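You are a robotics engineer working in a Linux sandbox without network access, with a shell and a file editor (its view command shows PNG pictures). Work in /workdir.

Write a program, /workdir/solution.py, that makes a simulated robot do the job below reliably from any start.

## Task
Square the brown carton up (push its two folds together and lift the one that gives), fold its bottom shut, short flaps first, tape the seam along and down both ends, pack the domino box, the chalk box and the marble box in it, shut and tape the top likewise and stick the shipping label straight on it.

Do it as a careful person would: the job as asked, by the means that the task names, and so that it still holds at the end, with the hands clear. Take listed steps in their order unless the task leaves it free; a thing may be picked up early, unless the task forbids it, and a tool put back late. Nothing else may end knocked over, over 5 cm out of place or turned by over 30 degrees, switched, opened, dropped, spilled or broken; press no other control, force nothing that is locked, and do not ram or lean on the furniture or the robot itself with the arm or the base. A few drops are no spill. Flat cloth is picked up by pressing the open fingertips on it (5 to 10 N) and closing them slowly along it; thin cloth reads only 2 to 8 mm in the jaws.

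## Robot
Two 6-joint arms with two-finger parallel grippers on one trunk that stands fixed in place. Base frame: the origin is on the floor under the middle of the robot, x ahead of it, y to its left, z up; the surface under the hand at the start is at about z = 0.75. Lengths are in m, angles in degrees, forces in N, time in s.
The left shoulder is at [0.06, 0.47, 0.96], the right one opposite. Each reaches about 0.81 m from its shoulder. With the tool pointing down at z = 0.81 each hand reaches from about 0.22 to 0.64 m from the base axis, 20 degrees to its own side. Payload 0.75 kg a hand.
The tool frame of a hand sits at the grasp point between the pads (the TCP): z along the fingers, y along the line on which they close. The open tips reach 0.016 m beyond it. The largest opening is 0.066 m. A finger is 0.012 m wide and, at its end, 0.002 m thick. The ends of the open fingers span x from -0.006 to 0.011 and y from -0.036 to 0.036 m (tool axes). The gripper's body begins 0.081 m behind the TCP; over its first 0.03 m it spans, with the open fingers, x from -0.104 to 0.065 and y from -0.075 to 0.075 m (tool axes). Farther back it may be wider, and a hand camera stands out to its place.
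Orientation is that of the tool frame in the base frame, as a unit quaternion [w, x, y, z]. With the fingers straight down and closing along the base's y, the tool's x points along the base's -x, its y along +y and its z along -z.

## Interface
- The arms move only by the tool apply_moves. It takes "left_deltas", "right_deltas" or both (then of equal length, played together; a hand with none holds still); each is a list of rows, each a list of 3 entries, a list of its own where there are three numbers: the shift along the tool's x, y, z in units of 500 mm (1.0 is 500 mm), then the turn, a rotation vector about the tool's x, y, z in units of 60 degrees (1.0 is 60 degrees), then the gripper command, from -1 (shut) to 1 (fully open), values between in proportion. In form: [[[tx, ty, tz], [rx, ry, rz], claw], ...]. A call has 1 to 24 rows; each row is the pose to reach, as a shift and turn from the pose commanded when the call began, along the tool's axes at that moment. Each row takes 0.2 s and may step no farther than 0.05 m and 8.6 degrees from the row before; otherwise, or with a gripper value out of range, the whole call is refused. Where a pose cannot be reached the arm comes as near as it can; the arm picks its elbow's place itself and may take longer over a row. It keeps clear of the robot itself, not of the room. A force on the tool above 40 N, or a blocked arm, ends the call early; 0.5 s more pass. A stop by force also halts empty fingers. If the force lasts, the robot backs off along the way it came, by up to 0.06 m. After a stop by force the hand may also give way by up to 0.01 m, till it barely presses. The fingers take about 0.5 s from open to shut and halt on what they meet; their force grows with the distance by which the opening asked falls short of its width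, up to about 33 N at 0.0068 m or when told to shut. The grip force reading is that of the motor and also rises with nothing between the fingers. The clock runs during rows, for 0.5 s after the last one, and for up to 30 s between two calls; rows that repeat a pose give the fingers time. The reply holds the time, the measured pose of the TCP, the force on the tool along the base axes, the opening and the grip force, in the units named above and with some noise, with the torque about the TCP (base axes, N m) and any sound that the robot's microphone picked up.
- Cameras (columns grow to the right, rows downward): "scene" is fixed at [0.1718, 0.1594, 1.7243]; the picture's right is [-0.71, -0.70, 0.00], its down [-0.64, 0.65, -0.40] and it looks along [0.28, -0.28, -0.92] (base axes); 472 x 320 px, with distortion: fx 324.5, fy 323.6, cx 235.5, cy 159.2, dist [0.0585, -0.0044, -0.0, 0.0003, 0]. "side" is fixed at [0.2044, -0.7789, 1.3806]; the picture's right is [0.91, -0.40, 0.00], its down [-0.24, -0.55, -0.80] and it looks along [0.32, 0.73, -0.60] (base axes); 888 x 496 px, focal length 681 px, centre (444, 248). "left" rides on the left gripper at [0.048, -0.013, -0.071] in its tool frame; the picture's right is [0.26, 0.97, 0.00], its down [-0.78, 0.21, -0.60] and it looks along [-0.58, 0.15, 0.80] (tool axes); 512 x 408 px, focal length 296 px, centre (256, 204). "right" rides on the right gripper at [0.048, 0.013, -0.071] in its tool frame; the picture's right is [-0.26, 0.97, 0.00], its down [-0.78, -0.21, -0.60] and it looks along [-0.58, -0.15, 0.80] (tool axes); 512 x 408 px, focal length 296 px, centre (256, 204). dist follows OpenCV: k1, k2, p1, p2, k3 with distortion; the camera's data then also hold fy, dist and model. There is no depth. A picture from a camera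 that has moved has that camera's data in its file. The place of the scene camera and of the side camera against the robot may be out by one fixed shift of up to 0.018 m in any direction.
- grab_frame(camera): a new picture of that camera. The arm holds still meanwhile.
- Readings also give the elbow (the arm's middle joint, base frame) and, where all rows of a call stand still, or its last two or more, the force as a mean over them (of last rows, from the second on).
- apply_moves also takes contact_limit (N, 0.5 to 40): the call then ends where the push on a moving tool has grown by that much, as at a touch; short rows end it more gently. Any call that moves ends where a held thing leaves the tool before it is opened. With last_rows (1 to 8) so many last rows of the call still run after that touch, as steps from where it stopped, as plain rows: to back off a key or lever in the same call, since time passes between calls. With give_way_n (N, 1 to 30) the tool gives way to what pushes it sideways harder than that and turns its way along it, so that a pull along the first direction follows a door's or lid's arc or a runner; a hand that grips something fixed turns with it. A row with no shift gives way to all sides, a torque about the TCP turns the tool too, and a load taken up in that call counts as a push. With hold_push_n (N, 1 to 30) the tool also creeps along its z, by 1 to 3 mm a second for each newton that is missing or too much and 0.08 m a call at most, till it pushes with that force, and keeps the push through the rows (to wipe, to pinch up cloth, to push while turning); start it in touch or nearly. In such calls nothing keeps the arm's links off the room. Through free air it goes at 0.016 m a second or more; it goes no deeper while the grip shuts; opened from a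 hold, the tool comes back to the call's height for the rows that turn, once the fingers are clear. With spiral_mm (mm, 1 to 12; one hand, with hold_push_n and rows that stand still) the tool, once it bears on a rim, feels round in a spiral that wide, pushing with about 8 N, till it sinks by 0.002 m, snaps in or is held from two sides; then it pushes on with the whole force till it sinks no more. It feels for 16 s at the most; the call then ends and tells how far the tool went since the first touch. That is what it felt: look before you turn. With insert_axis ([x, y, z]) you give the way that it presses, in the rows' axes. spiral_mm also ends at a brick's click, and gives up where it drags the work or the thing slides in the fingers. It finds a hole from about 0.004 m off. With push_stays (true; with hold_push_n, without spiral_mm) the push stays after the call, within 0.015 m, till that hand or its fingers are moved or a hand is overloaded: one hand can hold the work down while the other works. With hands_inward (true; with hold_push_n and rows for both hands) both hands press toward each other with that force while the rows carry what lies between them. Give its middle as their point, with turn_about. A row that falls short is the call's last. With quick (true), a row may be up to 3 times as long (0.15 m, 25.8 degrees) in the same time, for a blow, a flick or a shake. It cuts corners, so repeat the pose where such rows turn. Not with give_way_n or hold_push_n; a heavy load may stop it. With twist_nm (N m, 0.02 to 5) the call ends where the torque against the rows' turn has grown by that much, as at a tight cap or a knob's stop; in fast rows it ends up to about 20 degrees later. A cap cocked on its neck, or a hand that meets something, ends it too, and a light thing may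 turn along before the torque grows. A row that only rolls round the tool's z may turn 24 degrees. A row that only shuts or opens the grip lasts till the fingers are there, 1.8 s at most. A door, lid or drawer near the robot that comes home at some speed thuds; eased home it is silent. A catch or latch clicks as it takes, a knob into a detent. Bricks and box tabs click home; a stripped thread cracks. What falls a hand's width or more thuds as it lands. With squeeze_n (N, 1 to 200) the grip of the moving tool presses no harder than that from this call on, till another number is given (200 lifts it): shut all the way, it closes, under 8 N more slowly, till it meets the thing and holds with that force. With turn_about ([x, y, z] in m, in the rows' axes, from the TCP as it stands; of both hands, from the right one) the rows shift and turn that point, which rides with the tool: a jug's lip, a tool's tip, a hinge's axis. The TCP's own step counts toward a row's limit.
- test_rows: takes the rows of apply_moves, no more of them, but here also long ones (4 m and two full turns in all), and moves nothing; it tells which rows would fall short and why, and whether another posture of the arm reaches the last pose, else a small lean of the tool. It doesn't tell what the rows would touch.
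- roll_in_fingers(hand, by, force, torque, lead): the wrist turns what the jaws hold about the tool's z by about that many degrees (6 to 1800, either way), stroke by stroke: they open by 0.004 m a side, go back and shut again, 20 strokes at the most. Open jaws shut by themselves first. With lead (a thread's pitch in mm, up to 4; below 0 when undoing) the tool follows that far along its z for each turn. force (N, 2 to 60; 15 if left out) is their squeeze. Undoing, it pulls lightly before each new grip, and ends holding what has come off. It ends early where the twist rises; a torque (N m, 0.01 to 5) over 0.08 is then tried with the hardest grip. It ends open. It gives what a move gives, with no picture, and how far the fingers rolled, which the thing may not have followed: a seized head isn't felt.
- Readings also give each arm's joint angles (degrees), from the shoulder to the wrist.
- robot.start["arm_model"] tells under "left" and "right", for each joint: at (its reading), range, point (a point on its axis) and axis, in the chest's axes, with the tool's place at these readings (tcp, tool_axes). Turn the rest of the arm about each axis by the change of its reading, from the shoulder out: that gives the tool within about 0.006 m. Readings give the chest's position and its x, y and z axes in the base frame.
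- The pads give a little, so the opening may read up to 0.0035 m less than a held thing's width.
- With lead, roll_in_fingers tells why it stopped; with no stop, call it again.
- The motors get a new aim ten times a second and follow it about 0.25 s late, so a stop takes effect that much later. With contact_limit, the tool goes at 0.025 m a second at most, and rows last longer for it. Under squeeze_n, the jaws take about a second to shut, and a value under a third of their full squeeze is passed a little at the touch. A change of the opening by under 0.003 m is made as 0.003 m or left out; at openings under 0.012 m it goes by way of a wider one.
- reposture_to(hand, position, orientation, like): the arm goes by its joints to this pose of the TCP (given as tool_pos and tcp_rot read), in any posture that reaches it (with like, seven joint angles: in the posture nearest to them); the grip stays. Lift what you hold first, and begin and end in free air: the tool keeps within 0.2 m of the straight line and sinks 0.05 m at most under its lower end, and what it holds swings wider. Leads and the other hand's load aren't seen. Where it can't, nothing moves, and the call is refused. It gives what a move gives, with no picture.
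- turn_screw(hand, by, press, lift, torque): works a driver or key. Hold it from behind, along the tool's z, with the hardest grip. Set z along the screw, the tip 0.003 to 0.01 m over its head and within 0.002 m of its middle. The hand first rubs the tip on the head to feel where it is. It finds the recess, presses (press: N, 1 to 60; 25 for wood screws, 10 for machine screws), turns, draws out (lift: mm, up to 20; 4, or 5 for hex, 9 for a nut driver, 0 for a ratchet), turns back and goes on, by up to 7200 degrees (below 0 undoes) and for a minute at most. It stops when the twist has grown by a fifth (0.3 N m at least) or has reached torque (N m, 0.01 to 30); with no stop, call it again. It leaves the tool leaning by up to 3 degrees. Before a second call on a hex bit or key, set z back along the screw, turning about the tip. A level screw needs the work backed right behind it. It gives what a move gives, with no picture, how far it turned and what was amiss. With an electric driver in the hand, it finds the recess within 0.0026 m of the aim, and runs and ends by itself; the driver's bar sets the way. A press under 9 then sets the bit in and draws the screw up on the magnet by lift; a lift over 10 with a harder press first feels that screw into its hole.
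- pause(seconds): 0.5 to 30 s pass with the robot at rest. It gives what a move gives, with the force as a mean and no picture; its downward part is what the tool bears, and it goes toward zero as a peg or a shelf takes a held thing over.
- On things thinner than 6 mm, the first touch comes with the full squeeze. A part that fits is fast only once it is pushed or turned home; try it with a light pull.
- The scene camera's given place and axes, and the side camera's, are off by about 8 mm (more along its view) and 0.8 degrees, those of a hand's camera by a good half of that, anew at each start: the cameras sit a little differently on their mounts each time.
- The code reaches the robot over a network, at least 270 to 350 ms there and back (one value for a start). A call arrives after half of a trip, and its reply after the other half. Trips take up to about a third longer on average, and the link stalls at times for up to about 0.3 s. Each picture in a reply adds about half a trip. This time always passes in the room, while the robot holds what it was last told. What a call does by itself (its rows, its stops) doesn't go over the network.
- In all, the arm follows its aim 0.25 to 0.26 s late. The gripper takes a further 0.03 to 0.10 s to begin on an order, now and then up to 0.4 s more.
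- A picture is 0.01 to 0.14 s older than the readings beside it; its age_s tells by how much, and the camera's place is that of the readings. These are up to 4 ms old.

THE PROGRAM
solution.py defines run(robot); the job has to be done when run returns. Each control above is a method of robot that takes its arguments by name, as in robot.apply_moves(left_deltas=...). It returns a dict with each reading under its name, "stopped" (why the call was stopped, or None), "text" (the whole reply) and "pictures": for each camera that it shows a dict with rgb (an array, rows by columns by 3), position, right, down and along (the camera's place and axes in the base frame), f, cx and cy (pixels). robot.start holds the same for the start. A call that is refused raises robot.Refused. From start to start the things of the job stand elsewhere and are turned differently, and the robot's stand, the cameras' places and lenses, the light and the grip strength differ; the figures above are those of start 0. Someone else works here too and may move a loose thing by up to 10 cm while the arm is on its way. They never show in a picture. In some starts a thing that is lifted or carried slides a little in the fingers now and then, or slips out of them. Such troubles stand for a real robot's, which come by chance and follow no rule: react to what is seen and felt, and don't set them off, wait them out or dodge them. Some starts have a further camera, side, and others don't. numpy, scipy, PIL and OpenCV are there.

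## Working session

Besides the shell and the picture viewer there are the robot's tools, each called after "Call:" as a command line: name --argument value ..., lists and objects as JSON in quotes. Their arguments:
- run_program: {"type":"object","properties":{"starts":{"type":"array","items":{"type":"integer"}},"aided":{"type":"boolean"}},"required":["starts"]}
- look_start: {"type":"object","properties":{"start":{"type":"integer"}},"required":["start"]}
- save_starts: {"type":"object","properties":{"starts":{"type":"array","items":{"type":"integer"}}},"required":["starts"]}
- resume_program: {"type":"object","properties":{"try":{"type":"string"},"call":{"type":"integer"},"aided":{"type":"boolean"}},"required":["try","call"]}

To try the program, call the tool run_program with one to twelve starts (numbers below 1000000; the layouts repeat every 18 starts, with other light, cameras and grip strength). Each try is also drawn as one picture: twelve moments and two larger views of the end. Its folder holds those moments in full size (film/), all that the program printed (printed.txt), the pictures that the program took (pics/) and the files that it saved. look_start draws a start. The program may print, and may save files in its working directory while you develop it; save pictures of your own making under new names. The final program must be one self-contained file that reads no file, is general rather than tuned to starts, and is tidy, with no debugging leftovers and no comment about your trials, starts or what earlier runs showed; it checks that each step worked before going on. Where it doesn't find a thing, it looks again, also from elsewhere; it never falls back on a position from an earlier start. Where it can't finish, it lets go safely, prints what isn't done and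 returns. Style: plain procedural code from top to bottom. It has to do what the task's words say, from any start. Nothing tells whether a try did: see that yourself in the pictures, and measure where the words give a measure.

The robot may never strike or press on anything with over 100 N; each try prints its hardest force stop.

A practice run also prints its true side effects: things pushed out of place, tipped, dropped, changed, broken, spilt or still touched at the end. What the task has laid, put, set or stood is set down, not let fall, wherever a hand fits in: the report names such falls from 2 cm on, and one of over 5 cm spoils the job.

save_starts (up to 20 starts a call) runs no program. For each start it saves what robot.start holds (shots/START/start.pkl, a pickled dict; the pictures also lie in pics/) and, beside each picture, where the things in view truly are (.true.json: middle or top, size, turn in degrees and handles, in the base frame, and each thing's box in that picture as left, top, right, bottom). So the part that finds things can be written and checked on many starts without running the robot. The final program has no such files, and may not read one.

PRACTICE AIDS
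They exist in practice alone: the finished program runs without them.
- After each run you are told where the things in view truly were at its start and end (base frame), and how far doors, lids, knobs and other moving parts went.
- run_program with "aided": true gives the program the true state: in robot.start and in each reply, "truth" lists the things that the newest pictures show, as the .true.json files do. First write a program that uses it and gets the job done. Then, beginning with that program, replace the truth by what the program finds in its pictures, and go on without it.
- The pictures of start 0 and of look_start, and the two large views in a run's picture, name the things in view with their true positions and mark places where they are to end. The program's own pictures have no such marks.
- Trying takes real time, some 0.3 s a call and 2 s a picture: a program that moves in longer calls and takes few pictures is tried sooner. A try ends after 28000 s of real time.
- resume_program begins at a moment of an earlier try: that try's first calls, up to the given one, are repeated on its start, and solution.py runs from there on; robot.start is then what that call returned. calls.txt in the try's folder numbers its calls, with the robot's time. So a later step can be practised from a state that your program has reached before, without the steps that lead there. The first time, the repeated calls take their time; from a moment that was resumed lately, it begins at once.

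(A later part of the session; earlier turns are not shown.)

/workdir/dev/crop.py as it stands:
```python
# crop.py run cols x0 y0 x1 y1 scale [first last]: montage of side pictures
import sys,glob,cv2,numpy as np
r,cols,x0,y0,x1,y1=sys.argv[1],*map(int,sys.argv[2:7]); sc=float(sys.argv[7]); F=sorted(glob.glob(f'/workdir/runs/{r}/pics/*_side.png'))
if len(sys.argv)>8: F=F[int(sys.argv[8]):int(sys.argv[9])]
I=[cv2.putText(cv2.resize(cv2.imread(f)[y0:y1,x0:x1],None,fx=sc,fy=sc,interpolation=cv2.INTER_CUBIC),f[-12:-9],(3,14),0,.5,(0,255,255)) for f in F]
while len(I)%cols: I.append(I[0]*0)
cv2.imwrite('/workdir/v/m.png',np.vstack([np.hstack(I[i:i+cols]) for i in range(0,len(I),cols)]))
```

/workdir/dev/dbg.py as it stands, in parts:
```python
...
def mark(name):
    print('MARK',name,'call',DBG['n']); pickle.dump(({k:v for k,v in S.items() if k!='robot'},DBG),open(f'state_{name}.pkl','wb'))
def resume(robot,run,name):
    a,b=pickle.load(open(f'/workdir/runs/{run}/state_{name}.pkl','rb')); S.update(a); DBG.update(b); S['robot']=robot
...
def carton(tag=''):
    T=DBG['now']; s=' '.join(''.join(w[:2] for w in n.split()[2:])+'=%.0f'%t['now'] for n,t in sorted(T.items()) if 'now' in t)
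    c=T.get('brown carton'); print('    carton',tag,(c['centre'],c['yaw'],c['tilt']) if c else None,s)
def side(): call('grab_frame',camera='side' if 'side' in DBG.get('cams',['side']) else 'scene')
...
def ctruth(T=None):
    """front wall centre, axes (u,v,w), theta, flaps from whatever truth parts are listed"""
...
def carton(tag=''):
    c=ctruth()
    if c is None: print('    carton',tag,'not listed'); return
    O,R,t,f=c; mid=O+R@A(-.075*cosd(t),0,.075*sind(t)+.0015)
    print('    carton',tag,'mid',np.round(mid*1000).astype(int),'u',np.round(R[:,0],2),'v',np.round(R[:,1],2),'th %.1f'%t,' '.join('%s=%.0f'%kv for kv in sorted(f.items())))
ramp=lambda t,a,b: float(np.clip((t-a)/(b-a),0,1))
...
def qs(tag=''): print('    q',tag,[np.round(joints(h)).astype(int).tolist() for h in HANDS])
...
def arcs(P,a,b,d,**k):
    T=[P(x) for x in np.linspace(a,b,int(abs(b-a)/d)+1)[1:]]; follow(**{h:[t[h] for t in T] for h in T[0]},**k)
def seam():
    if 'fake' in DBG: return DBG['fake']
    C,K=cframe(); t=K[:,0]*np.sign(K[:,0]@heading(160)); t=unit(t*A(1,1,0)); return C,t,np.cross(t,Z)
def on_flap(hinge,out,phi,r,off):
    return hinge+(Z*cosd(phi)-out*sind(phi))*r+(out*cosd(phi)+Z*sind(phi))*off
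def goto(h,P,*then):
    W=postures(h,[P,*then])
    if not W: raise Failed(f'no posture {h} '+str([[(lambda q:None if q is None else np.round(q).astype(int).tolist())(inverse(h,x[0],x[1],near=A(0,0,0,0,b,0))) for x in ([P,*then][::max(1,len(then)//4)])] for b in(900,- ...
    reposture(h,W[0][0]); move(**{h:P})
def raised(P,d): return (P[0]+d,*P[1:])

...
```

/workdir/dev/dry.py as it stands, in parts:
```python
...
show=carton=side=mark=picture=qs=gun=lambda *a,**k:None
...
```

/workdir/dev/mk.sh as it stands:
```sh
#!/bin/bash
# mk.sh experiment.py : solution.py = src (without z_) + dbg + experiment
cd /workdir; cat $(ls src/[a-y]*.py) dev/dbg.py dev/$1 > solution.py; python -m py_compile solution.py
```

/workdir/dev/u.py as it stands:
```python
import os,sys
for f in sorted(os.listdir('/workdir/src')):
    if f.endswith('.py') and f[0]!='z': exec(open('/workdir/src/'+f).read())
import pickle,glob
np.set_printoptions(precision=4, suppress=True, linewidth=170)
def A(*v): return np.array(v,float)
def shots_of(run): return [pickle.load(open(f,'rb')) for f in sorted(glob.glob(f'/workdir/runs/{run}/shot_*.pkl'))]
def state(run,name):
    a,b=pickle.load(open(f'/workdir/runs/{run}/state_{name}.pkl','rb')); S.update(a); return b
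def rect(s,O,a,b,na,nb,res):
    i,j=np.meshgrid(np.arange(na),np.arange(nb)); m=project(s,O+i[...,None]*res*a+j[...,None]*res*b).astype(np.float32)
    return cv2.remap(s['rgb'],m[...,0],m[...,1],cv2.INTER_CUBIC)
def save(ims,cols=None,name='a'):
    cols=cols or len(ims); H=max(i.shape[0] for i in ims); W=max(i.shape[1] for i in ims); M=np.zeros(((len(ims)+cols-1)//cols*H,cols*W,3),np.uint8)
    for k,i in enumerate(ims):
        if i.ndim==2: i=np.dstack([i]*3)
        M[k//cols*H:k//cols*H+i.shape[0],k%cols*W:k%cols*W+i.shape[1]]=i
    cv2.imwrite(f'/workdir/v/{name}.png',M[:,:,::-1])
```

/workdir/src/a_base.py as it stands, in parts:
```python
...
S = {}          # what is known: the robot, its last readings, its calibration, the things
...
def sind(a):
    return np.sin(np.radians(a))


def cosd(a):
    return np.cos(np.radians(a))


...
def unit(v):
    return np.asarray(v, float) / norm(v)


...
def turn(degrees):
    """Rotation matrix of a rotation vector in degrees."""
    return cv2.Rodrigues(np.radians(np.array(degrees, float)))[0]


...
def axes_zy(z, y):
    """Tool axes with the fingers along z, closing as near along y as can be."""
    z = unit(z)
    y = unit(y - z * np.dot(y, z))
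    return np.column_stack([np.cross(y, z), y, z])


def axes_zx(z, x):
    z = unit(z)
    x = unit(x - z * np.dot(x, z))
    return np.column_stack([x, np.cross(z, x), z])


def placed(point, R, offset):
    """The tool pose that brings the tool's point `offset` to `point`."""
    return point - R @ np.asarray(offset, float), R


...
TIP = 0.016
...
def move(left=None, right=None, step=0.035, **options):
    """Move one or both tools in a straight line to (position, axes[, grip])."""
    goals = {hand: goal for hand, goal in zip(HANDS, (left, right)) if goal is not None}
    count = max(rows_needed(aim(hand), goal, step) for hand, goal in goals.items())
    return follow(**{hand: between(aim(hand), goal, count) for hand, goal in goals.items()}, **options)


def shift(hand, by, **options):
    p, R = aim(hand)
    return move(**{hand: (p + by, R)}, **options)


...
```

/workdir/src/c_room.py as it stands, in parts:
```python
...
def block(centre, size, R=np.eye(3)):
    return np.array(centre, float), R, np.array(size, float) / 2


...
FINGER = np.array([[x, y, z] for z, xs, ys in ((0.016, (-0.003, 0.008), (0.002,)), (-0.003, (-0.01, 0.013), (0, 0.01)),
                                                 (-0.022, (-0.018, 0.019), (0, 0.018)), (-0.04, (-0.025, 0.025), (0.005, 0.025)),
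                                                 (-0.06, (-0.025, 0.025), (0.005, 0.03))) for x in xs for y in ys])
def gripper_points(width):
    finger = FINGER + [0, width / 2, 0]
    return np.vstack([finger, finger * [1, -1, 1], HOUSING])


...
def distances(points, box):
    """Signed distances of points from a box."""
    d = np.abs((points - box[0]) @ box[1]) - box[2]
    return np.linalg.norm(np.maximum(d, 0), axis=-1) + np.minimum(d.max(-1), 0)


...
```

View /workdir/v/m.png

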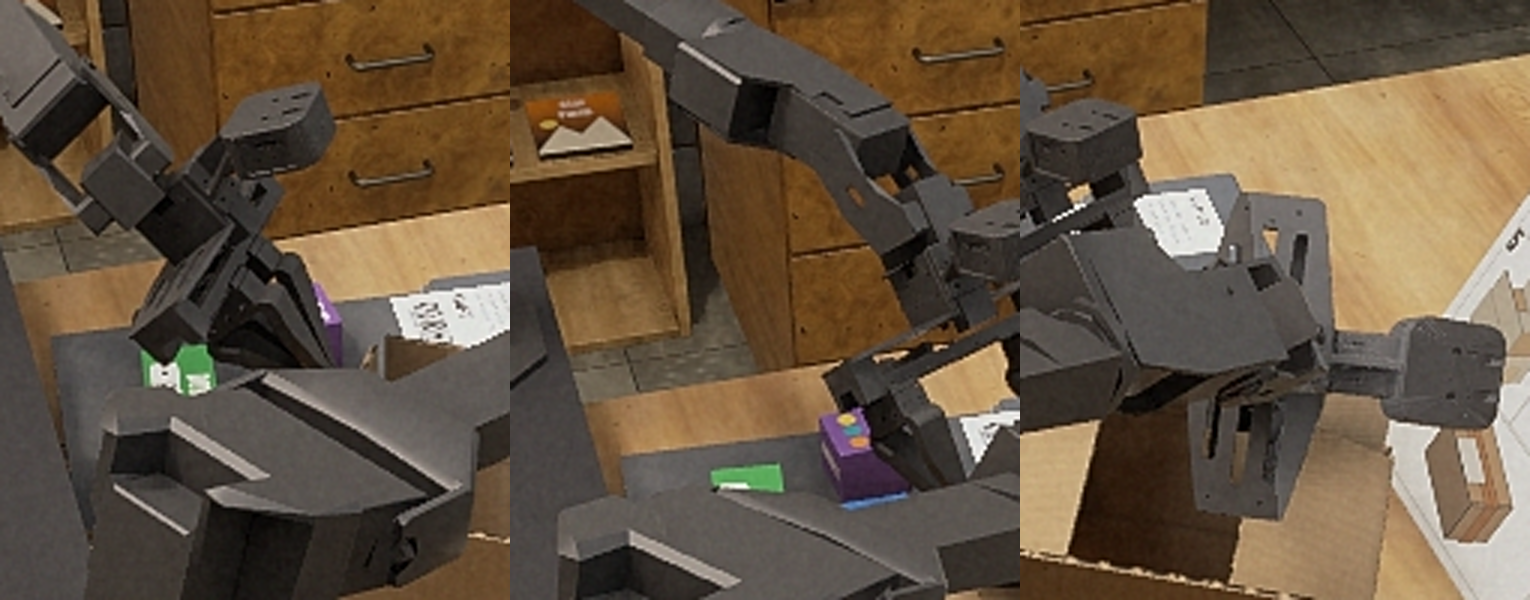

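```bash
cd /workdir && cat > /tmp/s1.py <<'E'
exec(open('/workdir/dev/u.py').read())
import itertools
# local: x=t (near), y=-w?? keep right-handed: X=t, Y=-w  (w = t x Z = -Y)
t,w=X,-Y
def surf(low,high,sp=0.006):
    lines=[np.linspace(a,b,int(abs(b-a)/sp)+2) for a,b in zip(low,high)]
    g=np.stack(np.meshgrid(*lines,indexing='ij'),-1).reshape(-1,3); return g[((g==np.array(low))|(g==np.array(high))).sum(1)>=1]
H=np.vstack([surf([-.017,-.075,-.097],[.017,.075,-.078]),surf([.02,-.02,-.092],[.068,.034,-.066]),surf([-.104,-.025,-.14],[-.05,.025,-.09]),surf([-.035,-.028,-.24],[.028,.028,-.1],.015)])
F=gripper_points(.066)[:2*len(FINGER)]
def flap(s,phi):
    d=Z*cosd(phi)-s*w*sind(phi); n=np.cross(t,d); return block(s*w*.0765+Z*.002+d*.0375,[.224,.075,.0035],np.column_stack([t,d,n]))
res=[]
for al,be,ga,cam,w0 in itertools.product((10,15,20,25,30,35),(-10,0,10,20,30),(-20,-10,0,10,20),(1,-1),np.arange(-.05,.051,.01)):
    # lean to far end (-t) by al, to -w by be
    z=unit(t*np.tan(np.radians(al))+w*np.tan(np.radians(be))-Z); R=axes_zy(z,turn(Z*ga)@t*cam)
    sy=np.sign(R[:,1]@t); tip=t*.05+w*w0-Z*.010; p=tip-R@A(.0025,sy*.034,.016)
    P=np.vstack([H,F])@R.T+p
    cA=min(distances(P,flap(1,f)).min() for f in range(0,46,5)); cB=distances(P,flap(-1,0)).min()
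    low=(H@R.T+p)[:,2].min()
    # far flank depth at u=-38
    a=p+R@A(.0025,-sy*.035,.016); b=p+R@A(0,-sy*.058,-.04); k=(-.038-a[0])/(b[0]-a[0]); dep=-(a+(b-a)*k)[2]
    res.append((min(cA,cB),al,be,ga,'big->A' if R[:,0]@w<0 else 'big->B',w0,cA,cB,low,dep))
for al in (10,15,20,25,30,35):
    for r in sorted([r for r in res if r[1]==al],reverse=True)[:4]: print(r[1:5],np.round(np.array(r[5:])*1000))
E
python /tmp/s1.py
```

```text
(10, 10, 0, 'big->B') [-20.   6.   9.  59.  -9.]
(10, 10, 0, 'big->B') [-30.  11.   4.  59.  -9.]
(10, 10, -10, 'big->B') [-10.   4.   6.  57. -10.]
(10, 20, 0, 'big->B') [ 0. 10.  3. 43. -9.]
(15, 10, 0, 'big->B') [-30.   5.   4.  49.  -0.]
(15, 10, -10, 'big->B') [-20.   3.   2.  47.   0.]
(15, 20, 0, 'big->B') [ 0.  4.  1. 37. -0.]
(15, 30, -10, 'big->A') [-50.  66.   1.  14.   3.]
(20, 20, -10, 'big->B') [-10.   3.   0.  29.  10.]
(20, 10, 0, 'big->A') [10.  0.  3. 37.  8.]
(20, 0, 0, 'big->A') [-40.   0.   1.  41.   8.]
(20, 30, -10, 'big->B') [10.  4. -0. 10. 11.]
(25, 10, 0, 'big->A') [10.  0.  3. 27. 15.]
(25, 20, 0, 'big->A') [20. -1. -1. 18. 13.]
(25, 0, 0, 'big->B') [-50.   7.  -1.  29.  16.]
(25, 30, -20, 'big->B') [10. -0. -1.  7. 20.]
(30, 10, 0, 'big->A') [10. -0.  4. 15. 22.]
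(30, 30, 0, 'big->A') [30. -0. -0. -0. 16.]
(30, 0, 0, 'big->B') [-50.   7.  -1.  17.  23.]
(30, 20, 0, 'big->A') [20. -1.  1. 11. 19.]
(35, 0, 0, 'big->B') [-50.   7.  -1.   4.  29.]
(35, 30, 10, 'big->A') [ 0. 14. -1. -6. 13.]
(35, 20, -10, 'big->B') [-40.  23.  -1.  -3.  30.]
(35, 20, -10, 'big->B') [-50.  33.  -1.  -3.  30.]
```

```bash
cd /workdir && cat > dev/e25.py <<'E'
def leaning(t,w,along,across): return unit(-t*np.tan(np.radians(along))-w*np.tan(np.radians(across))-Z)
def run(robot):
    resume(robot,'036_start1','stand'); C,t,w=seam()
    def right(phi):
        R=axes_zy(leaning(t,w,-8-12*ramp(phi,20,90),15),t)
        return (*placed(on_flap(C-t*0.112+Z*0.047,-t,phi,0.055,0.002+0.002)+w*0.027,R,(0.0025,0,TIP)),-1.0)
    RL=axes_zx(leaning(t,w,44,0),-Z)
    def left(phi):
        return (*placed(on_flap(C+t*0.112+Z*0.047,t,phi,0.055-0.008*ramp(phi,30,90),0.002)+w*0.027,RL,(0.007,0,TIP)),-1.0)
    RH=axes_zy(leaning(t,w,-22,15),t)
    def both(up,dw=0): return (*placed(C+t*(0.05+0.005*ramp(up,0,0.03))+w*(0.017+dw)+Z*(0.049+up),RH,(0.0025,0.034,TIP)),1.0)
    RA=axes_zx(turn(-Z*35)@(-t*cosd(45)-Z*sind(45)),-Z); sa=-np.sign(RA[:,1]@w)
    def flapA(phi,r=0.06,g=1.0): return (*placed(on_flap(C+w*0.0765+Z*0.0505,w,phi,r,0.002)+t*0.07,RA,(0.007,sa*0.035,TIP)),g)
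    goto('right',raised(right(-15),Z*0.04-t*0.01),right(90),both(0)); goto('left',raised(left(-15),Z*0.05+t*0.02),left(90),flapA(0),flapA(90))
    P=lambda phi: dict(left=left(phi),right=right(phi))
    move(**P(-15),step=0.02); show('ready'); qs()
    arcs(P,-15,50,5,hold=1); carton()
    if abs(ctruth()[2]-90)>6: return
    arcs(P,50,115,4,hold=4); show('115'); carton(); side()
    arcs(P,115,55,6); move(left=raised(left(55),Z*0.07+t*0.1),right=raised(right(55),Z*0.09)); carton(); mark('pre')
    C,t,w=seam()
    move(left=raised(flapA(-15),Z*0.04+t*0.03),right=both(0.1,0.01))
    move(left=flapA(-15),right=both(0.04,0.008),step=0.015); carton()
    move(right=both(0.015,0.002),step=0.006,hold=1); show('15','r'); carton()
    move(right=both(-0.011),step=0.006,hold=1); show('held','r'); carton(); side(); mark('held')
    f=ctruth()[3]
    if min(f.get('lbo',90),f.get('rbo',90))<86: return
    arcs(lambda phi: dict(left=flapA(phi)),-15,42,5,hold=1); show('A42'); carton(); side()
    if ctruth()[3].get('fbo',40)<28: return
    move(right=both(0.05,-0.004),step=0.01); move(right=both(0.12,-0.03)); carton()
    arcs(lambda phi: dict(left=flapA(phi)),42,94,5,hold=1); show('A','l'); carton(); side(); mark('A')
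    if ctruth()[3].get('fbo',90)<80: return
E
dev/mk.sh e25.py && python dev/dry.py e25.py -v
```

```text
FAILED line [14] no posture right [[None, None, [40, 47, 46, 17, 107, -13]], [None, None, [40, 47, 46, 17, 107, -13]]]
```

```bash
cd /workdir && sed -i 's/ramp(phi,20,90),15)/ramp(phi,20,90),-15)/; s/leaning(t,w,-22,15)/leaning(t,w,-22,-15)/' dev/e25.py && dev/mk.sh e25.py && python dev/dry.py e25.py -v
```

```text
line 14  [[26, 36, 43, 15, 92, -32]]
line 14  [[76, 17, 82, -38, 54, 60]]
line 16  [[75, 21, 84, -41, 47, 64], [27, 33, 56, 15, 82, -34]]
line 17  [[70, 30, 73, -37, 46, 58], [31, 29, 67, 19, 78, -32]]
line 19  [[70, 34, 77, -42, 40, 65], [29, 33, 72, 25, 73, -39]]
line 20  [[70, 31, 73, -37, 46, 58], [31, 29, 67, 19, 78, -33]]
line 20  [[79, 14, 87, -39, 54, 63], [31, 30, 48, 19, 95, -27]]
line 22  [[49, 14, 87, 20, 37, -29], [38, 23, 67, 25, 84, -25]]
line 23  [[48, 21, 84, 24, 34, -33], [38, 24, 77, 26, 74, -30]]
line 24  [[37, 25, 82, 27, 70, -33]]
line 25  [[37, 26, 84, 28, 66, -35]]
ok
```

Call:
resume_program --try "036_start1" --call 80 --aided true

```text
start 1: the program ran to its end; ended at 173 s after 15 calls; force stops 0; side effects: parcel right bottom is still touched; parcel left bottom is still touched; picture: runs/038_start1/film.png
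truly, at the start (base frame, m): domino box middle [0.273, 0.247, 0.773], turned -98.0 degrees; brown carton inside top [0.317, -0.008, 0.828], turned -90.0 degrees; chalk box middle [0.361, 0.214, 0.77], turned -91.0 degrees; marble box middle [0.375, 0.323, 0.778], turned -87.0 degrees; shipping label middle [0.487, 0.228, 0.831], turned -95.0 degrees; brown carton left wall middle [0.362, 0.027, 0.758], turned to 2.0 degrees (shut 90.0, open 0.0); brown carton front bottom flap middle [0.273, -0.009, 0.752], turned to 0.0 degrees (shut 90.0, open 0.0); brown carton left bottom flap middle [0.277, 0.027, 0.758], turned to 0.0 degrees (shut 90.0, open 0.0); brown carton back wall middle [0.363, -0.158, 0.761], turned to 178.0 degrees (shut 90.0, open 0.0); brown carton front top flap middle [0.451, -0.008, 0.752], turned to 0.0 degrees (shut 90.0, open 0.0); brown carton left top flap middle [0.447, 0.028, 0.758], turned to 0.0 degrees (shut 90.0, open 0.0); brown carton back bottom flap middle [0.274, -0.158, 0.761], turned to 0.0 degrees (shut 90.0, open 0.0); brown carton back top flap middle [0.452, -0.157, 0.761], turned to 0.0 degrees (shut 90.0, open 0.0); black packing board middle [0.391, 0.272, 0.753], turned -95.0 degrees; brown carton right wall middle [0.363, -0.193, 0.754], turned to 2.0 degrees (shut 90.0, open 0.0); brown carton right bottom flap middle [0.278, -0.194, 0.754], turned to -0.0 degrees (shut 90.0, open 0.0)
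truly, at the end (base frame, m): brown carton middle [0.451, -0.081, 0.876], turned 146.0 degrees; domino box middle [0.273, 0.247, 0.773], turned -98.0 degrees; brown carton inside top [0.409, -0.145, 0.921], turned 146.0 degrees; chalk box middle [0.361, 0.214, 0.77], turned -91.0 degrees; marble box middle [0.375, 0.323, 0.778], turned -87.0 degrees; shipping label middle [0.487, 0.228, 0.831], turned -95.0 degrees; brown carton right bottom flap middle [0.344, -0.103, 0.92], turned to 95.3 degrees (shut 90.0, open 0.0); brown carton front bottom flap middle [0.451, -0.081, 0.965], turned to 0.0 degrees (shut 90.0, open 0.0); brown carton right wall middle [0.313, -0.081, 0.876], turned to 87.8 degrees (shut 90.0, open 0.0); brown carton left bottom flap middle [0.469, -0.183, 0.929], turned to 81.0 degrees (shut 90.0, open 0.0); brown carton back bottom flap middle [0.361, -0.206, 0.965], turned to -0.6 degrees (shut 90.0, open 0.0); brown carton back wall middle [0.362, -0.206, 0.876], turned to 92.2 degrees (shut 90.0, open 0.0); brown carton front top flap middle [0.451, -0.081, 0.788], turned to 0.8 degrees (shut 90.0, open 0.0); brown carton left wall middle [0.499, -0.205, 0.876], turned to 87.8 degrees (shut 90.0, open 0.0); brown carton right top flap middle [0.313, -0.081, 0.792], turned to -0.0 degrees (shut 90.0, open 0.0); brown carton back top flap middle [0.362, -0.205, 0.788], turned to 1.1 degrees (shut 90.0, open 0.0)
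truly, parts that move: brown carton left wall turns from 90 (shut) to 0 (open) degrees: 2 at the start, 2 to 89.5 on the way, 87.8 at the end; brown carton front bottom flap turns from 90 (shut) to 0 (open) degrees: 0 at the start, 0 to 0.2 on the way, 0 at the end; brown carton left bottom flap turns from 90 (shut) to 0 (open) degrees: 0 at the start, 0 to 107 on the way, 81 at the end; brown carton back wall turns from 90 (shut) to 0 (open) degrees: 178 at the start, 90.5 to 178 on the way, 92.2 at the end; brown carton front top flap turns from 90 (shut) to 0 (open) degrees: 0 at the start, 0 to 2.8 on the way, 0.8 at the end; brown carton left top flap turns from 90 (shut) to 0 (open) degrees: 0 at the start, 0 to 0 on the way, 0 at the end; brown carton back bottom flap turns from 90 (shut) to 0 (open) degrees: 0 at the start, -0.6 to 0 on the way, -0.6 at the end; brown carton back top flap turns from 90 (shut) to 0 (open) degrees: 0 at the start, 0 to 1.1 on the way, 1.1 at the end
85 ready l [298 -41 991] err [ 0.2 -0.4 -1.2] [-0.2  0.1  0.5] F [-0.2, -2.1, 3.0] gap 0.0 
85 ready r [ 524 -181  994] err [0.3 0.5 2.9] [ 0.1 -0.   0.2] F [11.9, 5.9, 1.7] gap 0.0 
    q  [[75, 22, 84, -41, 47, 65], [27, 33, 55, 15, 83, -34]]
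    carton  mid [ 398 -136  876] u [ 0.84 -0.55  0.  ] v [ 0. -0. -1.] th 87.8 babo=-1 fbo=0 ft=1 lbo=42 lt=0 rbo=41 rt=-0
87 115 l [352 -72 927] err [ 3.5 -0.3  5.8] [-0.5 -0.5  0.6] F [1.4, -3.0, 6.5] gap 0.0 
87 115 r [ 467 -145  921] err [-0.1  1.9  1.9] [0.2 0.  0.3] F [-0.6, 1.5, 4.7] gap 0.0 
    carton  mid [ 398 -134  876] u [ 0.83 -0.55  0.  ] v [ 0.  0. -1.] th 87.4 babo=-1 fbo=0 ft=3 lbo=107 lt=0 rbo=108 rt=-0
    carton  mid [ 398 -135  876] u [ 0.83 -0.55  0.  ] v [ 0.  0. -1.] th 87.4 babo=-1 fbo=0 ft=2 lbo=58 lt=0 rbo=59 rt=-0
MARK pre call 90
    carton  mid [ 398 -135  876] u [ 0.83 -0.55 -0.  ] v [-0.  0. -1.] th 87.4 babo=-1 bat=1 fbo=0 ft=2 lbo=58 rbo=59 rt=-0
93 15 r [ 397 -106  946] err [-0.2  2.2  2.5] [ 0.3 -0.2  0.3] F [1.4, 2.0, 5.3] gap 0.0657 
    carton  mid [ 400 -137  876] u [ 0.83 -0.55 -0.  ] v [-0.  0. -1.] th 87.4 babo=-1 bat=1 fbo=0 ft=1 lbo=62 rbo=70 rt=-0
94 held r [ 397 -107  923] err [-1.   4.1  6. ] [ 0.9 -0.2 -0. ] F [-0.4, 2.2, 5.9] gap 0.0651 
    carton  mid [ 406 -143  876] u [ 0.83 -0.55 -0.  ] v [-0.  0. -1.] th 87.8 babo=-1 bat=1 fbo=0 ft=1 lbo=81 rbo=95 rt=-0
MARK held call 95
```

```bash
cd /workdir && cat > dev/e26.py <<'E'
def leaning(t,w,along,across): return unit(-t*np.tan(np.radians(along))-w*np.tan(np.radians(across))-Z)
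def run(robot):
    resume(robot,'036_start1','stand'); C,t,w=seam()
    def right(phi):
        R=axes_zy(leaning(t,w,-8-12*ramp(phi,20,90),-15),t)
        return (*placed(on_flap(C-t*0.112+Z*0.047,-t,phi,0.056,0.002)+w*0.022,R,(0.0025,-0.033,TIP)),1.0)
    RL=axes_zx(leaning(t,w,46,0),-Z)
    def left(phi):
        return (*placed(on_flap(C+t*0.112+Z*0.047,t,phi,0.056-0.016*ramp(phi,50,100),0.002)+w*0.022,RL,(0.007,0,TIP)),-1.0)
    RH=axes_zy(leaning(t,w,-20,-15),t)
    def both(u,up,dw=0): return (*placed(C+t*u+w*(0.017+dw)+Z*(0.049+up),RH,(0.0025,0.034,TIP)),1.0)
    RA=axes_zx(turn(-Z*35)@(-t*cosd(45)-Z*sind(45)),-Z); sa=-np.sign(RA[:,1]@w)
    def flapA(phi,r=0.06,g=1.0): return (*placed(on_flap(C+w*0.0765+Z*0.0505,w,phi,r,0.002)+t*0.07,RA,(0.007,sa*0.035,TIP)),g)
    goto('right',raised(right(-15),Z*0.04),right(90),both(0.047,0)); goto('left',raised(left(-15),Z*0.05+t*0.02),left(90),flapA(0),flapA(90))
    P=lambda phi: dict(left=left(phi),right=right(phi))
    move(**P(-15),step=0.02); show('ready'); qs()
    arcs(P,-15,50,5,hold=1); carton()
    if abs(ctruth()[2]-90)>6: return
    arcs(P,50,104,4,hold=1); show('104'); carton(); side()
    move(right=both(0.030,0.004,0.002),step=0.005); carton()
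    move(right=both(0.047,-0.016),step=0.005,hold=1); show('both','r'); carton()
    move(left=raised(left(104),Z*0.07+t*0.09)); carton()
    move(left=raised(flapA(-15),Z*0.04+t*0.03))
    move(left=flapA(-15),step=0.015); show('held','r'); carton(); side(); mark('held')
    f=ctruth()[3]
    if min(f.get('lbo',90),f.get('rbo',90))<86 and 'robot' in S and S['robot']: return
    arcs(lambda phi: dict(left=flapA(phi)),-15,42,5,hold=1); show('A42'); carton(); side()
    if ctruth()[3].get('fbo',40)<28 and S['robot']: return
    move(right=both(0.047,0.05,-0.004),step=0.01); move(right=both(0.04,0.12,-0.03)); carton()
    arcs(lambda phi: dict(left=flapA(phi)),42,94,5,hold=1); show('A','l'); carton(); side(); mark('A')
E
dev/mk.sh e26.py && python dev/dry.py e26.py -v
```

```text
line 14  [[30, 28, 56, 14, 87, -29]]
line 14  [[77, 17, 83, -41, 53, 63]]
line 16  [[76, 21, 85, -44, 46, 68], [30, 28, 64, 14, 79, -31]]
line 17  [[71, 31, 73, -40, 45, 60], [34, 24, 73, 18, 75, -30]]
line 19  [[71, 33, 78, -46, 40, 68], [33, 27, 78, 25, 72, -36]]
line 20  [[35, 26, 81, 25, 69, -34]]
line 21 arms=19 [[37, 26, 85, 26, 65, -34]]
line 22  [[79, 17, 91, -46, 48, 72]]
line 23  [[49, 14, 87, 20, 37, -29]]
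line 24  [[48, 21, 84, 24, 34, -33]]
line 27 arms=15 [[55, 25, 80, 16, 32, -22]]
line 29 arms=15 [[37, 22, 79, 24, 74, -30]]
line 29  [[35, 16, 74, 24, 85, -27]]
line 30  [[57, 30, 81, 16, 25, -21]]
ok
```

Call:
resume_program --try "036_start1" --call 80 --aided true

```text
start 1: the program ran to its end; ended at 172 s after 16 calls; force stops 0; side effects: parcel right bottom is still touched; parcel front bottom is still touched; parcel left bottom is still touched; picture: runs/039_start1/film.png
truly, at the start (base frame, m): domino box middle [0.273, 0.247, 0.773], turned -98.0 degrees; brown carton inside top [0.317, -0.008, 0.828], turned -90.0 degrees; chalk box middle [0.361, 0.214, 0.77], turned -91.0 degrees; marble box middle [0.375, 0.323, 0.778], turned -87.0 degrees; shipping label middle [0.487, 0.228, 0.831], turned -95.0 degrees; brown carton left wall middle [0.362, 0.027, 0.758], turned to 2.0 degrees (shut 90.0, open 0.0); brown carton front bottom flap middle [0.273, -0.009, 0.752], turned to 0.0 degrees (shut 90.0, open 0.0); brown carton left bottom flap middle [0.277, 0.027, 0.758], turned to 0.0 degrees (shut 90.0, open 0.0); brown carton back wall middle [0.363, -0.158, 0.761], turned to 178.0 degrees (shut 90.0, open 0.0); brown carton front top flap middle [0.451, -0.008, 0.752], turned to 0.0 degrees (shut 90.0, open 0.0); brown carton left top flap middle [0.447, 0.028, 0.758], turned to 0.0 degrees (shut 90.0, open 0.0); brown carton back bottom flap middle [0.274, -0.158, 0.761], turned to 0.0 degrees (shut 90.0, open 0.0); brown carton back top flap middle [0.452, -0.157, 0.761], turned to 0.0 degrees (shut 90.0, open 0.0); black packing board middle [0.391, 0.272, 0.753], turned -95.0 degrees; brown carton right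 wall middle [0.363, -0.193, 0.754], turned to 2.0 degrees (shut 90.0, open 0.0); brown carton right bottom flap middle [0.278, -0.194, 0.754], turned to -0.0 degrees (shut 90.0, open 0.0)
truly, at the end (base frame, m): brown carton middle [0.429, -0.088, 0.876], turned 156.0 degrees; domino box middle [0.273, 0.247, 0.773], turned -98.0 degrees; brown carton inside top [0.398, -0.158, 0.921], turned 156.0 degrees; chalk box middle [0.361, 0.214, 0.77], turned -91.0 degrees; marble box middle [0.375, 0.323, 0.778], turned -87.0 degrees; shipping label middle [0.487, 0.228, 0.831], turned -95.0 degrees; brown carton front bottom flap middle [0.428, -0.091, 0.965], turned to 6.2 degrees (shut 90.0, open 0.0); brown carton right bottom flap middle [0.327, -0.128, 0.917], turned to 99.4 degrees (shut 90.0, open 0.0); brown carton left bottom flap middle [0.464, -0.185, 0.923], turned to 90.7 degrees (shut 90.0, open 0.0); brown carton right wall middle [0.293, -0.112, 0.876], turned to 87.4 degrees (shut 90.0, open 0.0); brown carton back bottom flap middle [0.361, -0.226, 0.965], turned to -0.6 degrees (shut 90.0, open 0.0); brown carton back wall middle [0.362, -0.226, 0.876], turned to 92.6 degrees (shut 90.0, open 0.0); brown carton front top flap middle [0.43, -0.087, 0.788], turned to -0.8 degrees (shut 90.0, open 0.0); brown carton left wall middle [0.498, -0.202, 0.876], turned to 87.4 degrees (shut 90.0, open 0.0); brown carton right top flap middle [0.293, -0.111, 0.792], turned to -0.0 degrees (shut 90.0, open 0.0); brown carton back top flap middle [0.362, -0.224, 0.788], turned to 2.1 degrees (shut 90.0, open 0.0)
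truly, parts that move: brown carton left wall turns from 90 (shut) to 0 (open) degrees: 2 at the start, 2 to 89.5 on the way, 87.4 at the end; brown carton front bottom flap turns from 90 (shut) to 0 (open) degrees: 0 at the start, 0 to 6.2 on the way, 6.2 at the end; brown carton left bottom flap turns from 90 (shut) to 0 (open) degrees: 0 at the start, 0 to 98 on the way, 90.7 at the end; brown carton back wall turns from 90 (shut) to 0 (open) degrees: 178 at the start, 90.5 to 178 on the way, 92.6 at the end; brown carton front top flap turns from 90 (shut) to 0 (open) degrees: 0 at the start, -0.8 to 3 on the way, -0.8 at the end; brown carton left top flap turns from 90 (shut) to 0 (open) degrees: 0 at the start, 0 to 0 on the way, 0 at the end; brown carton back bottom flap turns from 90 (shut) to 0 (open) degrees: 0 at the start, -0.6 to 0 on the way, -0.6 at the end; brown carton back top flap turns from 90 (shut) to 0 (open) degrees: 0 at the start, 0 to 2.1 on the way, 2.1 at the end
85 ready l [294 -45 992] err [-0.1 -0.2 -1.2] [0.1 0.2 0.2] F [0.6, -1.1, 3.7] gap 0.0 
85 ready r [ 492 -168  993] err [ 0.9  0.3 -4.2] [0.1 0.3 0.2] F [11.2, 6.5, 1.3] gap 0.0659 
    q  [[76, 22, 85, -44, 46, 68], [30, 28, 64, 15, 79, -32]]
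    carton  mid [ 398 -135  876] u [ 0.84 -0.54  0.  ] v [ 0.  0. -1.] th 89.2 babo=-1 fbo=0 ft=1 lbo=39 lt=0 rbo=44 rt=-0
87 104 l [343 -75 936] err [ 1.1 -1.2  4.5] [-0.5 -0.5 -0. ] F [0.9, -3.7, 6.7] gap 0.0 
87 104 r [ 434 -133  941] err [0.4 2.1 3.4] [ 0.1 -0.2  0.2] F [0.3, 0.5, 6.1] gap 0.0657 
    carton  mid [ 399 -133  876] u [ 0.84 -0.54  0.  ] v [ 0.  0. -1.] th 88.8 babo=-1 fbo=0 ft=3 lbo=98 lt=0 rbo=96 rt=-0
    carton  mid [ 399 -133  876] u [ 0.84 -0.54 -0.  ] v [ 0.  0. -1.] th 88.7 babo=-1 bat=0 fbo=0 ft=3 lbo=94 rbo=98 rt=-0
90 both r [ 401 -111  919] err [1.4 1.7 4.9] [ 0.3 -0.3  0.1] F [6.6, 4.6, 2.4] gap 0.0658 
    carton  mid [ 398 -133  876] u [ 0.84 -0.54 -0.  ] v [-0.  0. -1.] th 88.7 babo=-1 bat=0 fbo=0 ft=3 lbo=97 rbo=99 rt=-0
    carton  mid [ 398 -133  876] u [ 0.84 -0.54 -0.  ] v [-0.  0. -1.] th 88.7 babo=-1 bat=0 fbo=0 ft=3 lbo=96 rbo=99 rt=-0
93 held r [ 400 -111  919] err [0.3 1.6 5.1] [ 0.4 -0.2  0.1] F [5.6, 3.4, 2.4] gap 0.0658 
    carton  mid [ 398 -133  876] u [ 0.84 -0.54 -0.  ] v [-0.  0. -1.] th 88.7 babo=-1 bat=0 fbo=0 ft=2 lbo=96 rbo=99 rt=-0
MARK held call 94
95 A42 l [392 -42 988] err [ 3.7  2.7 -1. ] [ 0.2 -0.1  0.6] F [-2.9, 8.4, 1.0] gap 0.0657 
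95 A42 r [ 400 -112  920] err [-0.   1.4  5.9] [ 0.4 -0.2  0.1] F [2.3, 0.4, 2.1] gap 0.0658 
    carton  mid [ 396 -156  876] u [ 0.92 -0.4  -0.  ] v [-0.  0. -1.] th 87.4 babo=-1 bat=2 fbo=6 ft=-1 lbo=91 rbo=99 rt=-0
```

```bash
cd /workdir && python dev/crop.py 039_start1 2 250 0 600 380 2 1 4; ls runs/039_start1/pics runs/039_start1/film; cat dev/e21.py | head -30; cut -c1-200 runs/034_start1/printed.txt | head -30
```

```text
runs/039_start1/film:
00_139s.png
01_139s.png
02_147s.png
03_147s.png
04_147s.png
05_157s.png
06_157s.png
07_166s.png
08_166s.png
09_166s.png
10_172s.png
11_172s.png

runs/039_start1/pics:
117_side.json
117_side.png
124_side.json
124_side.png
126_side.json
126_side.png
def long_pose(C,out,along,phi,pitch,skew=0,du=0,r=0.055,g=1.0):
    hinge=C+out*0.0765+Z*0.0505+along*du; d=Z*cosd(phi)-out*sind(phi); n=out*cosd(phi)+Z*sind(phi)
    z=turn(Z*skew)@(-out*cosd(pitch)-Z*sind(pitch)); R=axes_zx(z,Z)
    return (*placed(hinge+d*r+n*0.002,R,(-0.002,0,TIP)),g)
def run(robot):
    resume(robot,'033_start1','short'); DBG['quiet']=False
    move(left=(aim('left')[0]+Z*0.1+Y*0.1,aim('left')[1]),right=(aim('right')[0]+Z*0.1,aim('right')[1])); carton()
    C,K=cframe(); h='right'; rel=A(0,-.0765,-.1075); R=axes_zy(-Z,X); p=C+K@rel
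    swing(right=(p+Z*0.06,R,claw(0.04))); qs(); move(right=(p,R),step=0.015,hold=1); set_grip(h,-1,hold=4)
    C1=A(.40,-.09,C[2])
    follow(right=[(C+(C1-C)*f+turn(Z*70*f)@(p-C)+Z*0.012*min(1,5*f,5-5*f),turn(Z*70*f)@R) for f in np.linspace(0,1,16)],hold=1); show('yawed','r')
    set_grip(h,claw(0.03)); shift(h,Z*0.08); carton(); qs(); mark('yawed')
    C,K=cframe(); u=K[:,0]; w=K[:,1]*np.sign(K[1,1])
    P=lambda phi: dict(left=long_pose(C,w,u,phi,40,g=0),right=long_pose(C,-w,u,phi,45,g=0))
    up={h:(p+Z*0.07,R,g) for h,(p,R,g) in P(-25).items()}
    for h in HANDS: reposture(h,inverse(h,*up[h][:2],near=A(30,0,90,0,60,0)))
    move(**up); move(**P(-20),step=0.02); show('ready'); qs(); side()
    for a,b in((-20,10),(10,25),(25,45),(45,70),(70,92)):
        arcs(P,a,b,4,hold=1); show(b); carton()
    side(); mark('long')
    carton  mid [391 -95 876] u [-0.01  1.    0.  ] v [ 0.  0. -1.] th 87.8 babo=1 bat=0 fbo=0 lbo=65 lt=0 rbo=74 rt=-0
    q  [[44, 20, 63, 16, 81, 93], [56, 19, 68, 0, 94, 146]]
100 yawed r [ 375 -163  983] err [ 0.6 -0.8 -0.6] [-0.2 -0.  -0. ] F [-5.9, -6.2, -2.2] gap 0.0022 
    carton  mid [408 -88 876] u [-0.94  0.34  0.  ] v [-0. -0. -1.] th 87.5 babo=1 fbo=0 ft=1 lbo=65 lt=0 rbo=74 rt=-0
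    q  [[44, 20, 64, 16, 81, 93], [44, 16, 68, 0, 96, 64]]
MARK yawed call 102
106 ready l [446  13 989] err [ 1.1 -0.3 -0.5] [ 0.1 -0.1 -0.2] F [1.4, 0.0, 2.9] gap 0.033 
106 ready r [ 372 -190  994] err [ 1.  -1.2  3.1] [ 0.1 -0.2  0.1] F [0.7, -1.1, 3.4] gap 0.0333 
    q  [[36, 41, 55, 50, 75, 95], [29, -6, 121, 49, 38, 106]]
108 10 l [448  -2 988] err [12.6 11.7 -5.3] [ 1.1 -0.5  0.9] F [-5.2, 15.6, -0.5] gap 0.033 
108 10 r [ 383 -169  993] err [ 2.3 -6.7 -1.4] [-0.8 -0.2 -0. ] F [-8.6, -15.2, 0.3] gap 0.0333 
    carton  mid [414 -83 878] u [-0.94  0.34  0.  ] v [-0.01 -0.02 -1.  ] th 90.1 babo=6 bat=2 fbo=7 ft=1 lbo=65 rbo=74 rt=-0
109 25 l [461   2 982] err [30.9 28.6 -7. ] [ 2.  -1.6  2.5] F [-2.7, 26.2, 0.1] gap 0.0328 
109 25 r [ 391 -164  986] err [  5.8 -15.   -4.1] [-1.5 -0.4 -0.2] F [-13.9, -28.8, 3.1] gap 0.0333 
    carton  mid [416 -76 877] u [-0.94  0.34 -0.  ] v [-0.01 -0.02 -1.  ] th 90.3 babo=6 bat=8 fbo=7 ft=1 lbo=65 rbo=74 rt=-0
110 45 l [488  13 970] err [63.6 54.9 -9.1] [ 2.2 -1.7  6.4] F [1.9, 32.8, -0.1] gap 0.0325 
110 45 r [ 398 -150  977] err [  7.  -15.2  -2.5] [-0.9  0.  -1.2] F [-14.8, -28.6, 5.3] gap 0.0333 
    carton  mid [421 -63 879] u [-0.93  0.37 -0.  ] v [-0.02 -0.06 -1.  ] th 90.4 babo=6 bat=11 fbo=8 ft=1 lbo=65 rbo=74 rt=-0
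   >> 111 ['stopped in row 3 (left hand): the arm was blocked (hand on something outside); the commanded pose is now the measured one']
113 70 l [497  19 956] err [ 1.3  2.1 -7.2] [ 0.8  0.3 -0.1] F [-1.6, 2.6, 1.5] gap 0.033 
113 70 r [ 400 -149  972] err [-0.3 -0.1 -0.5] [0. 0. 0.] F [-1.4, -1.8, 2.0] gap 0.0333 
    carton  mid [421 -62 885] u [-0.93  0.37 -0.  ] v [-0.05 -0.13 -0.99] th 90.3 babo=3 bat=3 fbo=3 ft=1 lbo=65 rbo=74 rt=-0
   >> 114 ['stopped in row 5 (left hand): the arm was blocked (hand on something outside); the commanded pose is now the measured one']
116 92 l [513  28 933] err [-0.1  1.1 -7.8] [ 0.6  0.6 -0.2] F [-6.1, 3.9, 0.7] gap 0.033 
116 92 r [ 403 -138  946] err [-0.2 -0.2 -0.7] [-0.1 -0.1 -0. ] F [-0.4, -0.1, 2.2] gap 0.0333 
    carton  mid [424 -35 876] u [-0.89  0.45 -0.  ] v [ 0. -0. -1.] th 90.0 babo=2 bat=1 fbo=2 ft=1 lbo=65 rbo=74 rt=-0
MARK long call 117
```

View /workdir/v/m.png

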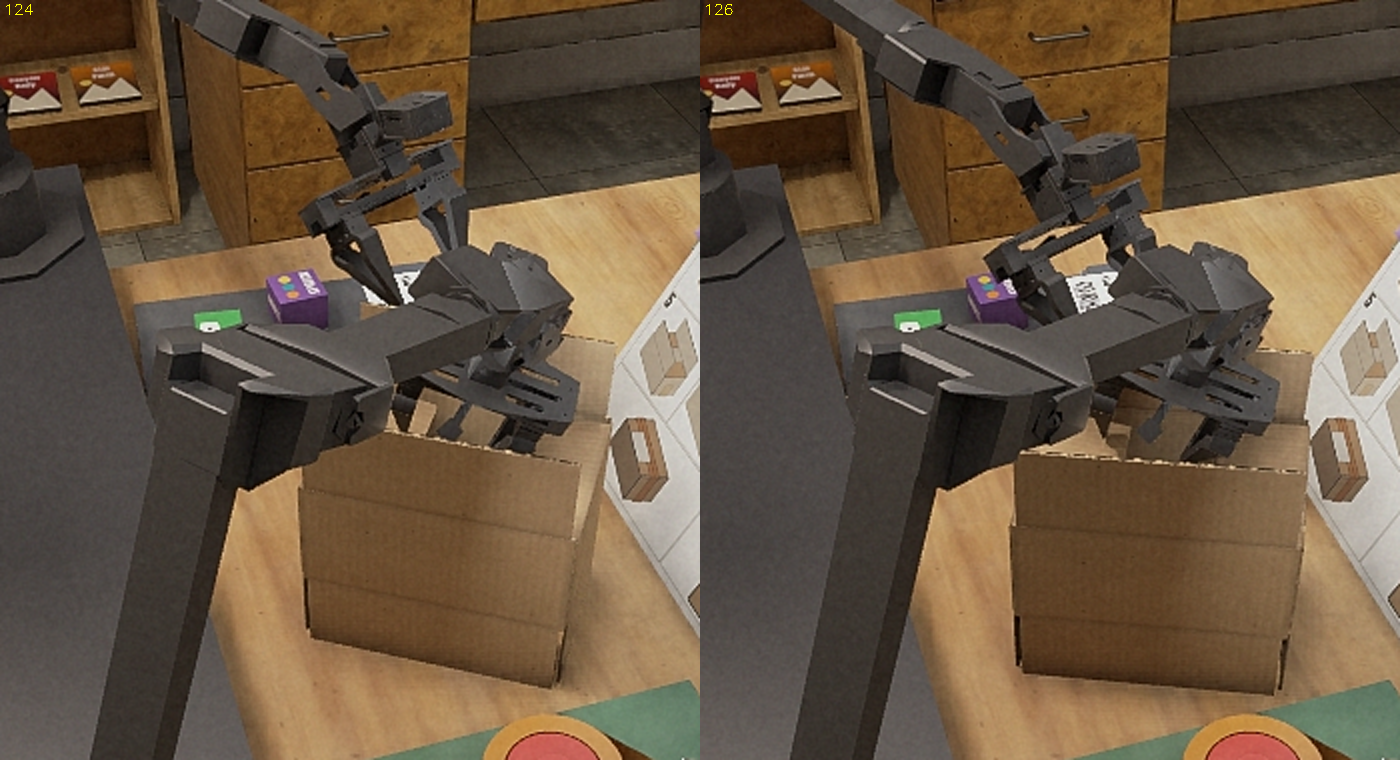

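```bash
cd /workdir
cat > dev/e27.py <<'E'
def leaning(t,w,along,across): return unit(-t*np.tan(np.radians(along))-w*np.tan(np.radians(across))-Z)
def edge_press(hinge,out,back,phi):
    pitch=88-18*ramp(phi,15,45)-22*ramp(phi,62,90); s=0.022-0.040*ramp(phi,48,80)
    R=axes_zx(-back*sind(pitch)-Z*cosd(pitch),-Z)
    at=on_flap(hinge,out,max(phi,0),0.075+min(s,0),0.002)+out*0.075*sind(max(-phi,0))+Z*(0.008*ramp(-phi,-5,15)-0.003)
    return (*placed(at,R,(0.008+0.3*max(s,0),0,TIP-max(s,0))),-1.0)
def run(robot):
    resume(robot,'039_start1','held'); C,t,w=seam()
    RH=axes_zy(leaning(t,w,-20,-15),t)
    def both(u,up,dw=0): return (*placed(C+t*u+w*(0.017+dw)+Z*(0.049+up),RH,(0.0025,0.034,TIP)),1.0)
    flapA=lambda phi: edge_press(C+w*0.0765+Z*0.0505+t*0.075,w,unit(w+t*0.5),phi)
    flapB=lambda phi: edge_press(C-w*0.0765+Z*0.0505-t*0.02,-w,unit(-w+t*0.2),phi)
    shift('left',Z*0.05+w*0.03)
    goto('left',raised(flapA(-20),Z*0.04+w*0.01),flapA(20),flapA(60),flapA(90)); move(left=flapA(-20),step=0.015); show('ready','l'); qs(); side()
    arcs(lambda phi: dict(left=flapA(phi)),-20,20,4,hold=1); show('A20'); carton()
    arcs(lambda phi: dict(left=flapA(phi)),20,40,4,hold=1); show('A40'); carton(); side()
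    if ctruth()[3].get('fbo',40)<26 and S['robot']: return
    move(right=both(0.047,0.05,-0.008),step=0.01); move(right=both(0.04,0.13,-0.04)); carton()
    arcs(lambda phi: dict(left=flapA(phi)),40,68,4,hold=1); show('A68','l'); carton()
    arcs(lambda phi: dict(left=flapA(phi)),68,92,4); shift('left',-Z*0.006,hold=1); show('A','l'); carton(); side(); mark('A')
    if ctruth()[3].get('fbo',90)<80 and S['robot']: return
    goto('right',raised(flapB(-20),Z*0.05-w*0.01),flapB(20),flapB(60),flapB(90)); move(right=flapB(-20),step=0.015); qs()
    arcs(lambda phi: dict(right=flapB(phi)),-20,40,4,hold=1); show('B40'); carton()
    arcs(lambda phi: dict(right=flapB(phi)),40,92,4); shift('right',-Z*0.004,hold=1); show('B'); carton(); side(); mark('B')
E
dev/mk.sh e27.py && python dev/dry.py e27.py -v
```

```text
line 13  [[45, 18, 79, 23, 43, -33]]
line 14  [[37, 26, 91, 103, 62, -120]]
line 14  [[39, 30, 93, 107, 62, -127]]
line 15 arms=19 [[45, 31, 91, 108, 55, -126]]
line 16 arms=14 [[49, 31, 86, 92, 45, -111]]
line 18 arms=11 [[37, 21, 80, 24, 73, -29]]
line 18 arms=20 [[35, 14, 76, 24, 85, -26]]
line 19  [[50, 31, 86, 83, 41, -104]]
line 20  [[52, 33, 77, 49, 43, -74]]
line 20  [[52, 34, 78, 50, 42, -75]]
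FAILED line [22] no posture right [[[30, -22, 149, -26, -38, 20], [37, -1, 143, -12, -47, 8], [40, 2, 134, -13, -26, 10], [40, 2, 125, 41, 6, -45]], [[30, -22, 149, -26, -38, 20], [37, -1, 143, -12, -47, 8], [40, 2, 134, -13, -26, 10], [40, 2, 125, 41, 6, -45]]]
```

```bash
cd /workdir && sed -i 's/unit(-w+t\*0.2)/unit(-w-t*0.4)/' dev/e27.py && sed -i 's/flapB(20),flapB(60),flapB(90))/*[flapB(k) for k in range(0,91,10)])/' dev/e27.py && dev/mk.sh e27.py && python dev/dry.py e27.py -v | tail -6
```

```text
line 22  [[9, -7, 135, 101, 73, -130]]
line 22  [[11, 2, 137, 106, 75, -142]]
line 23  [[22, 8, 123, 99, 54, -128]]
line 24  [[27, 9, 116, 64, 41, -98]]
line 24  [[27, 10, 116, 65, 40, -99]]
ok
```

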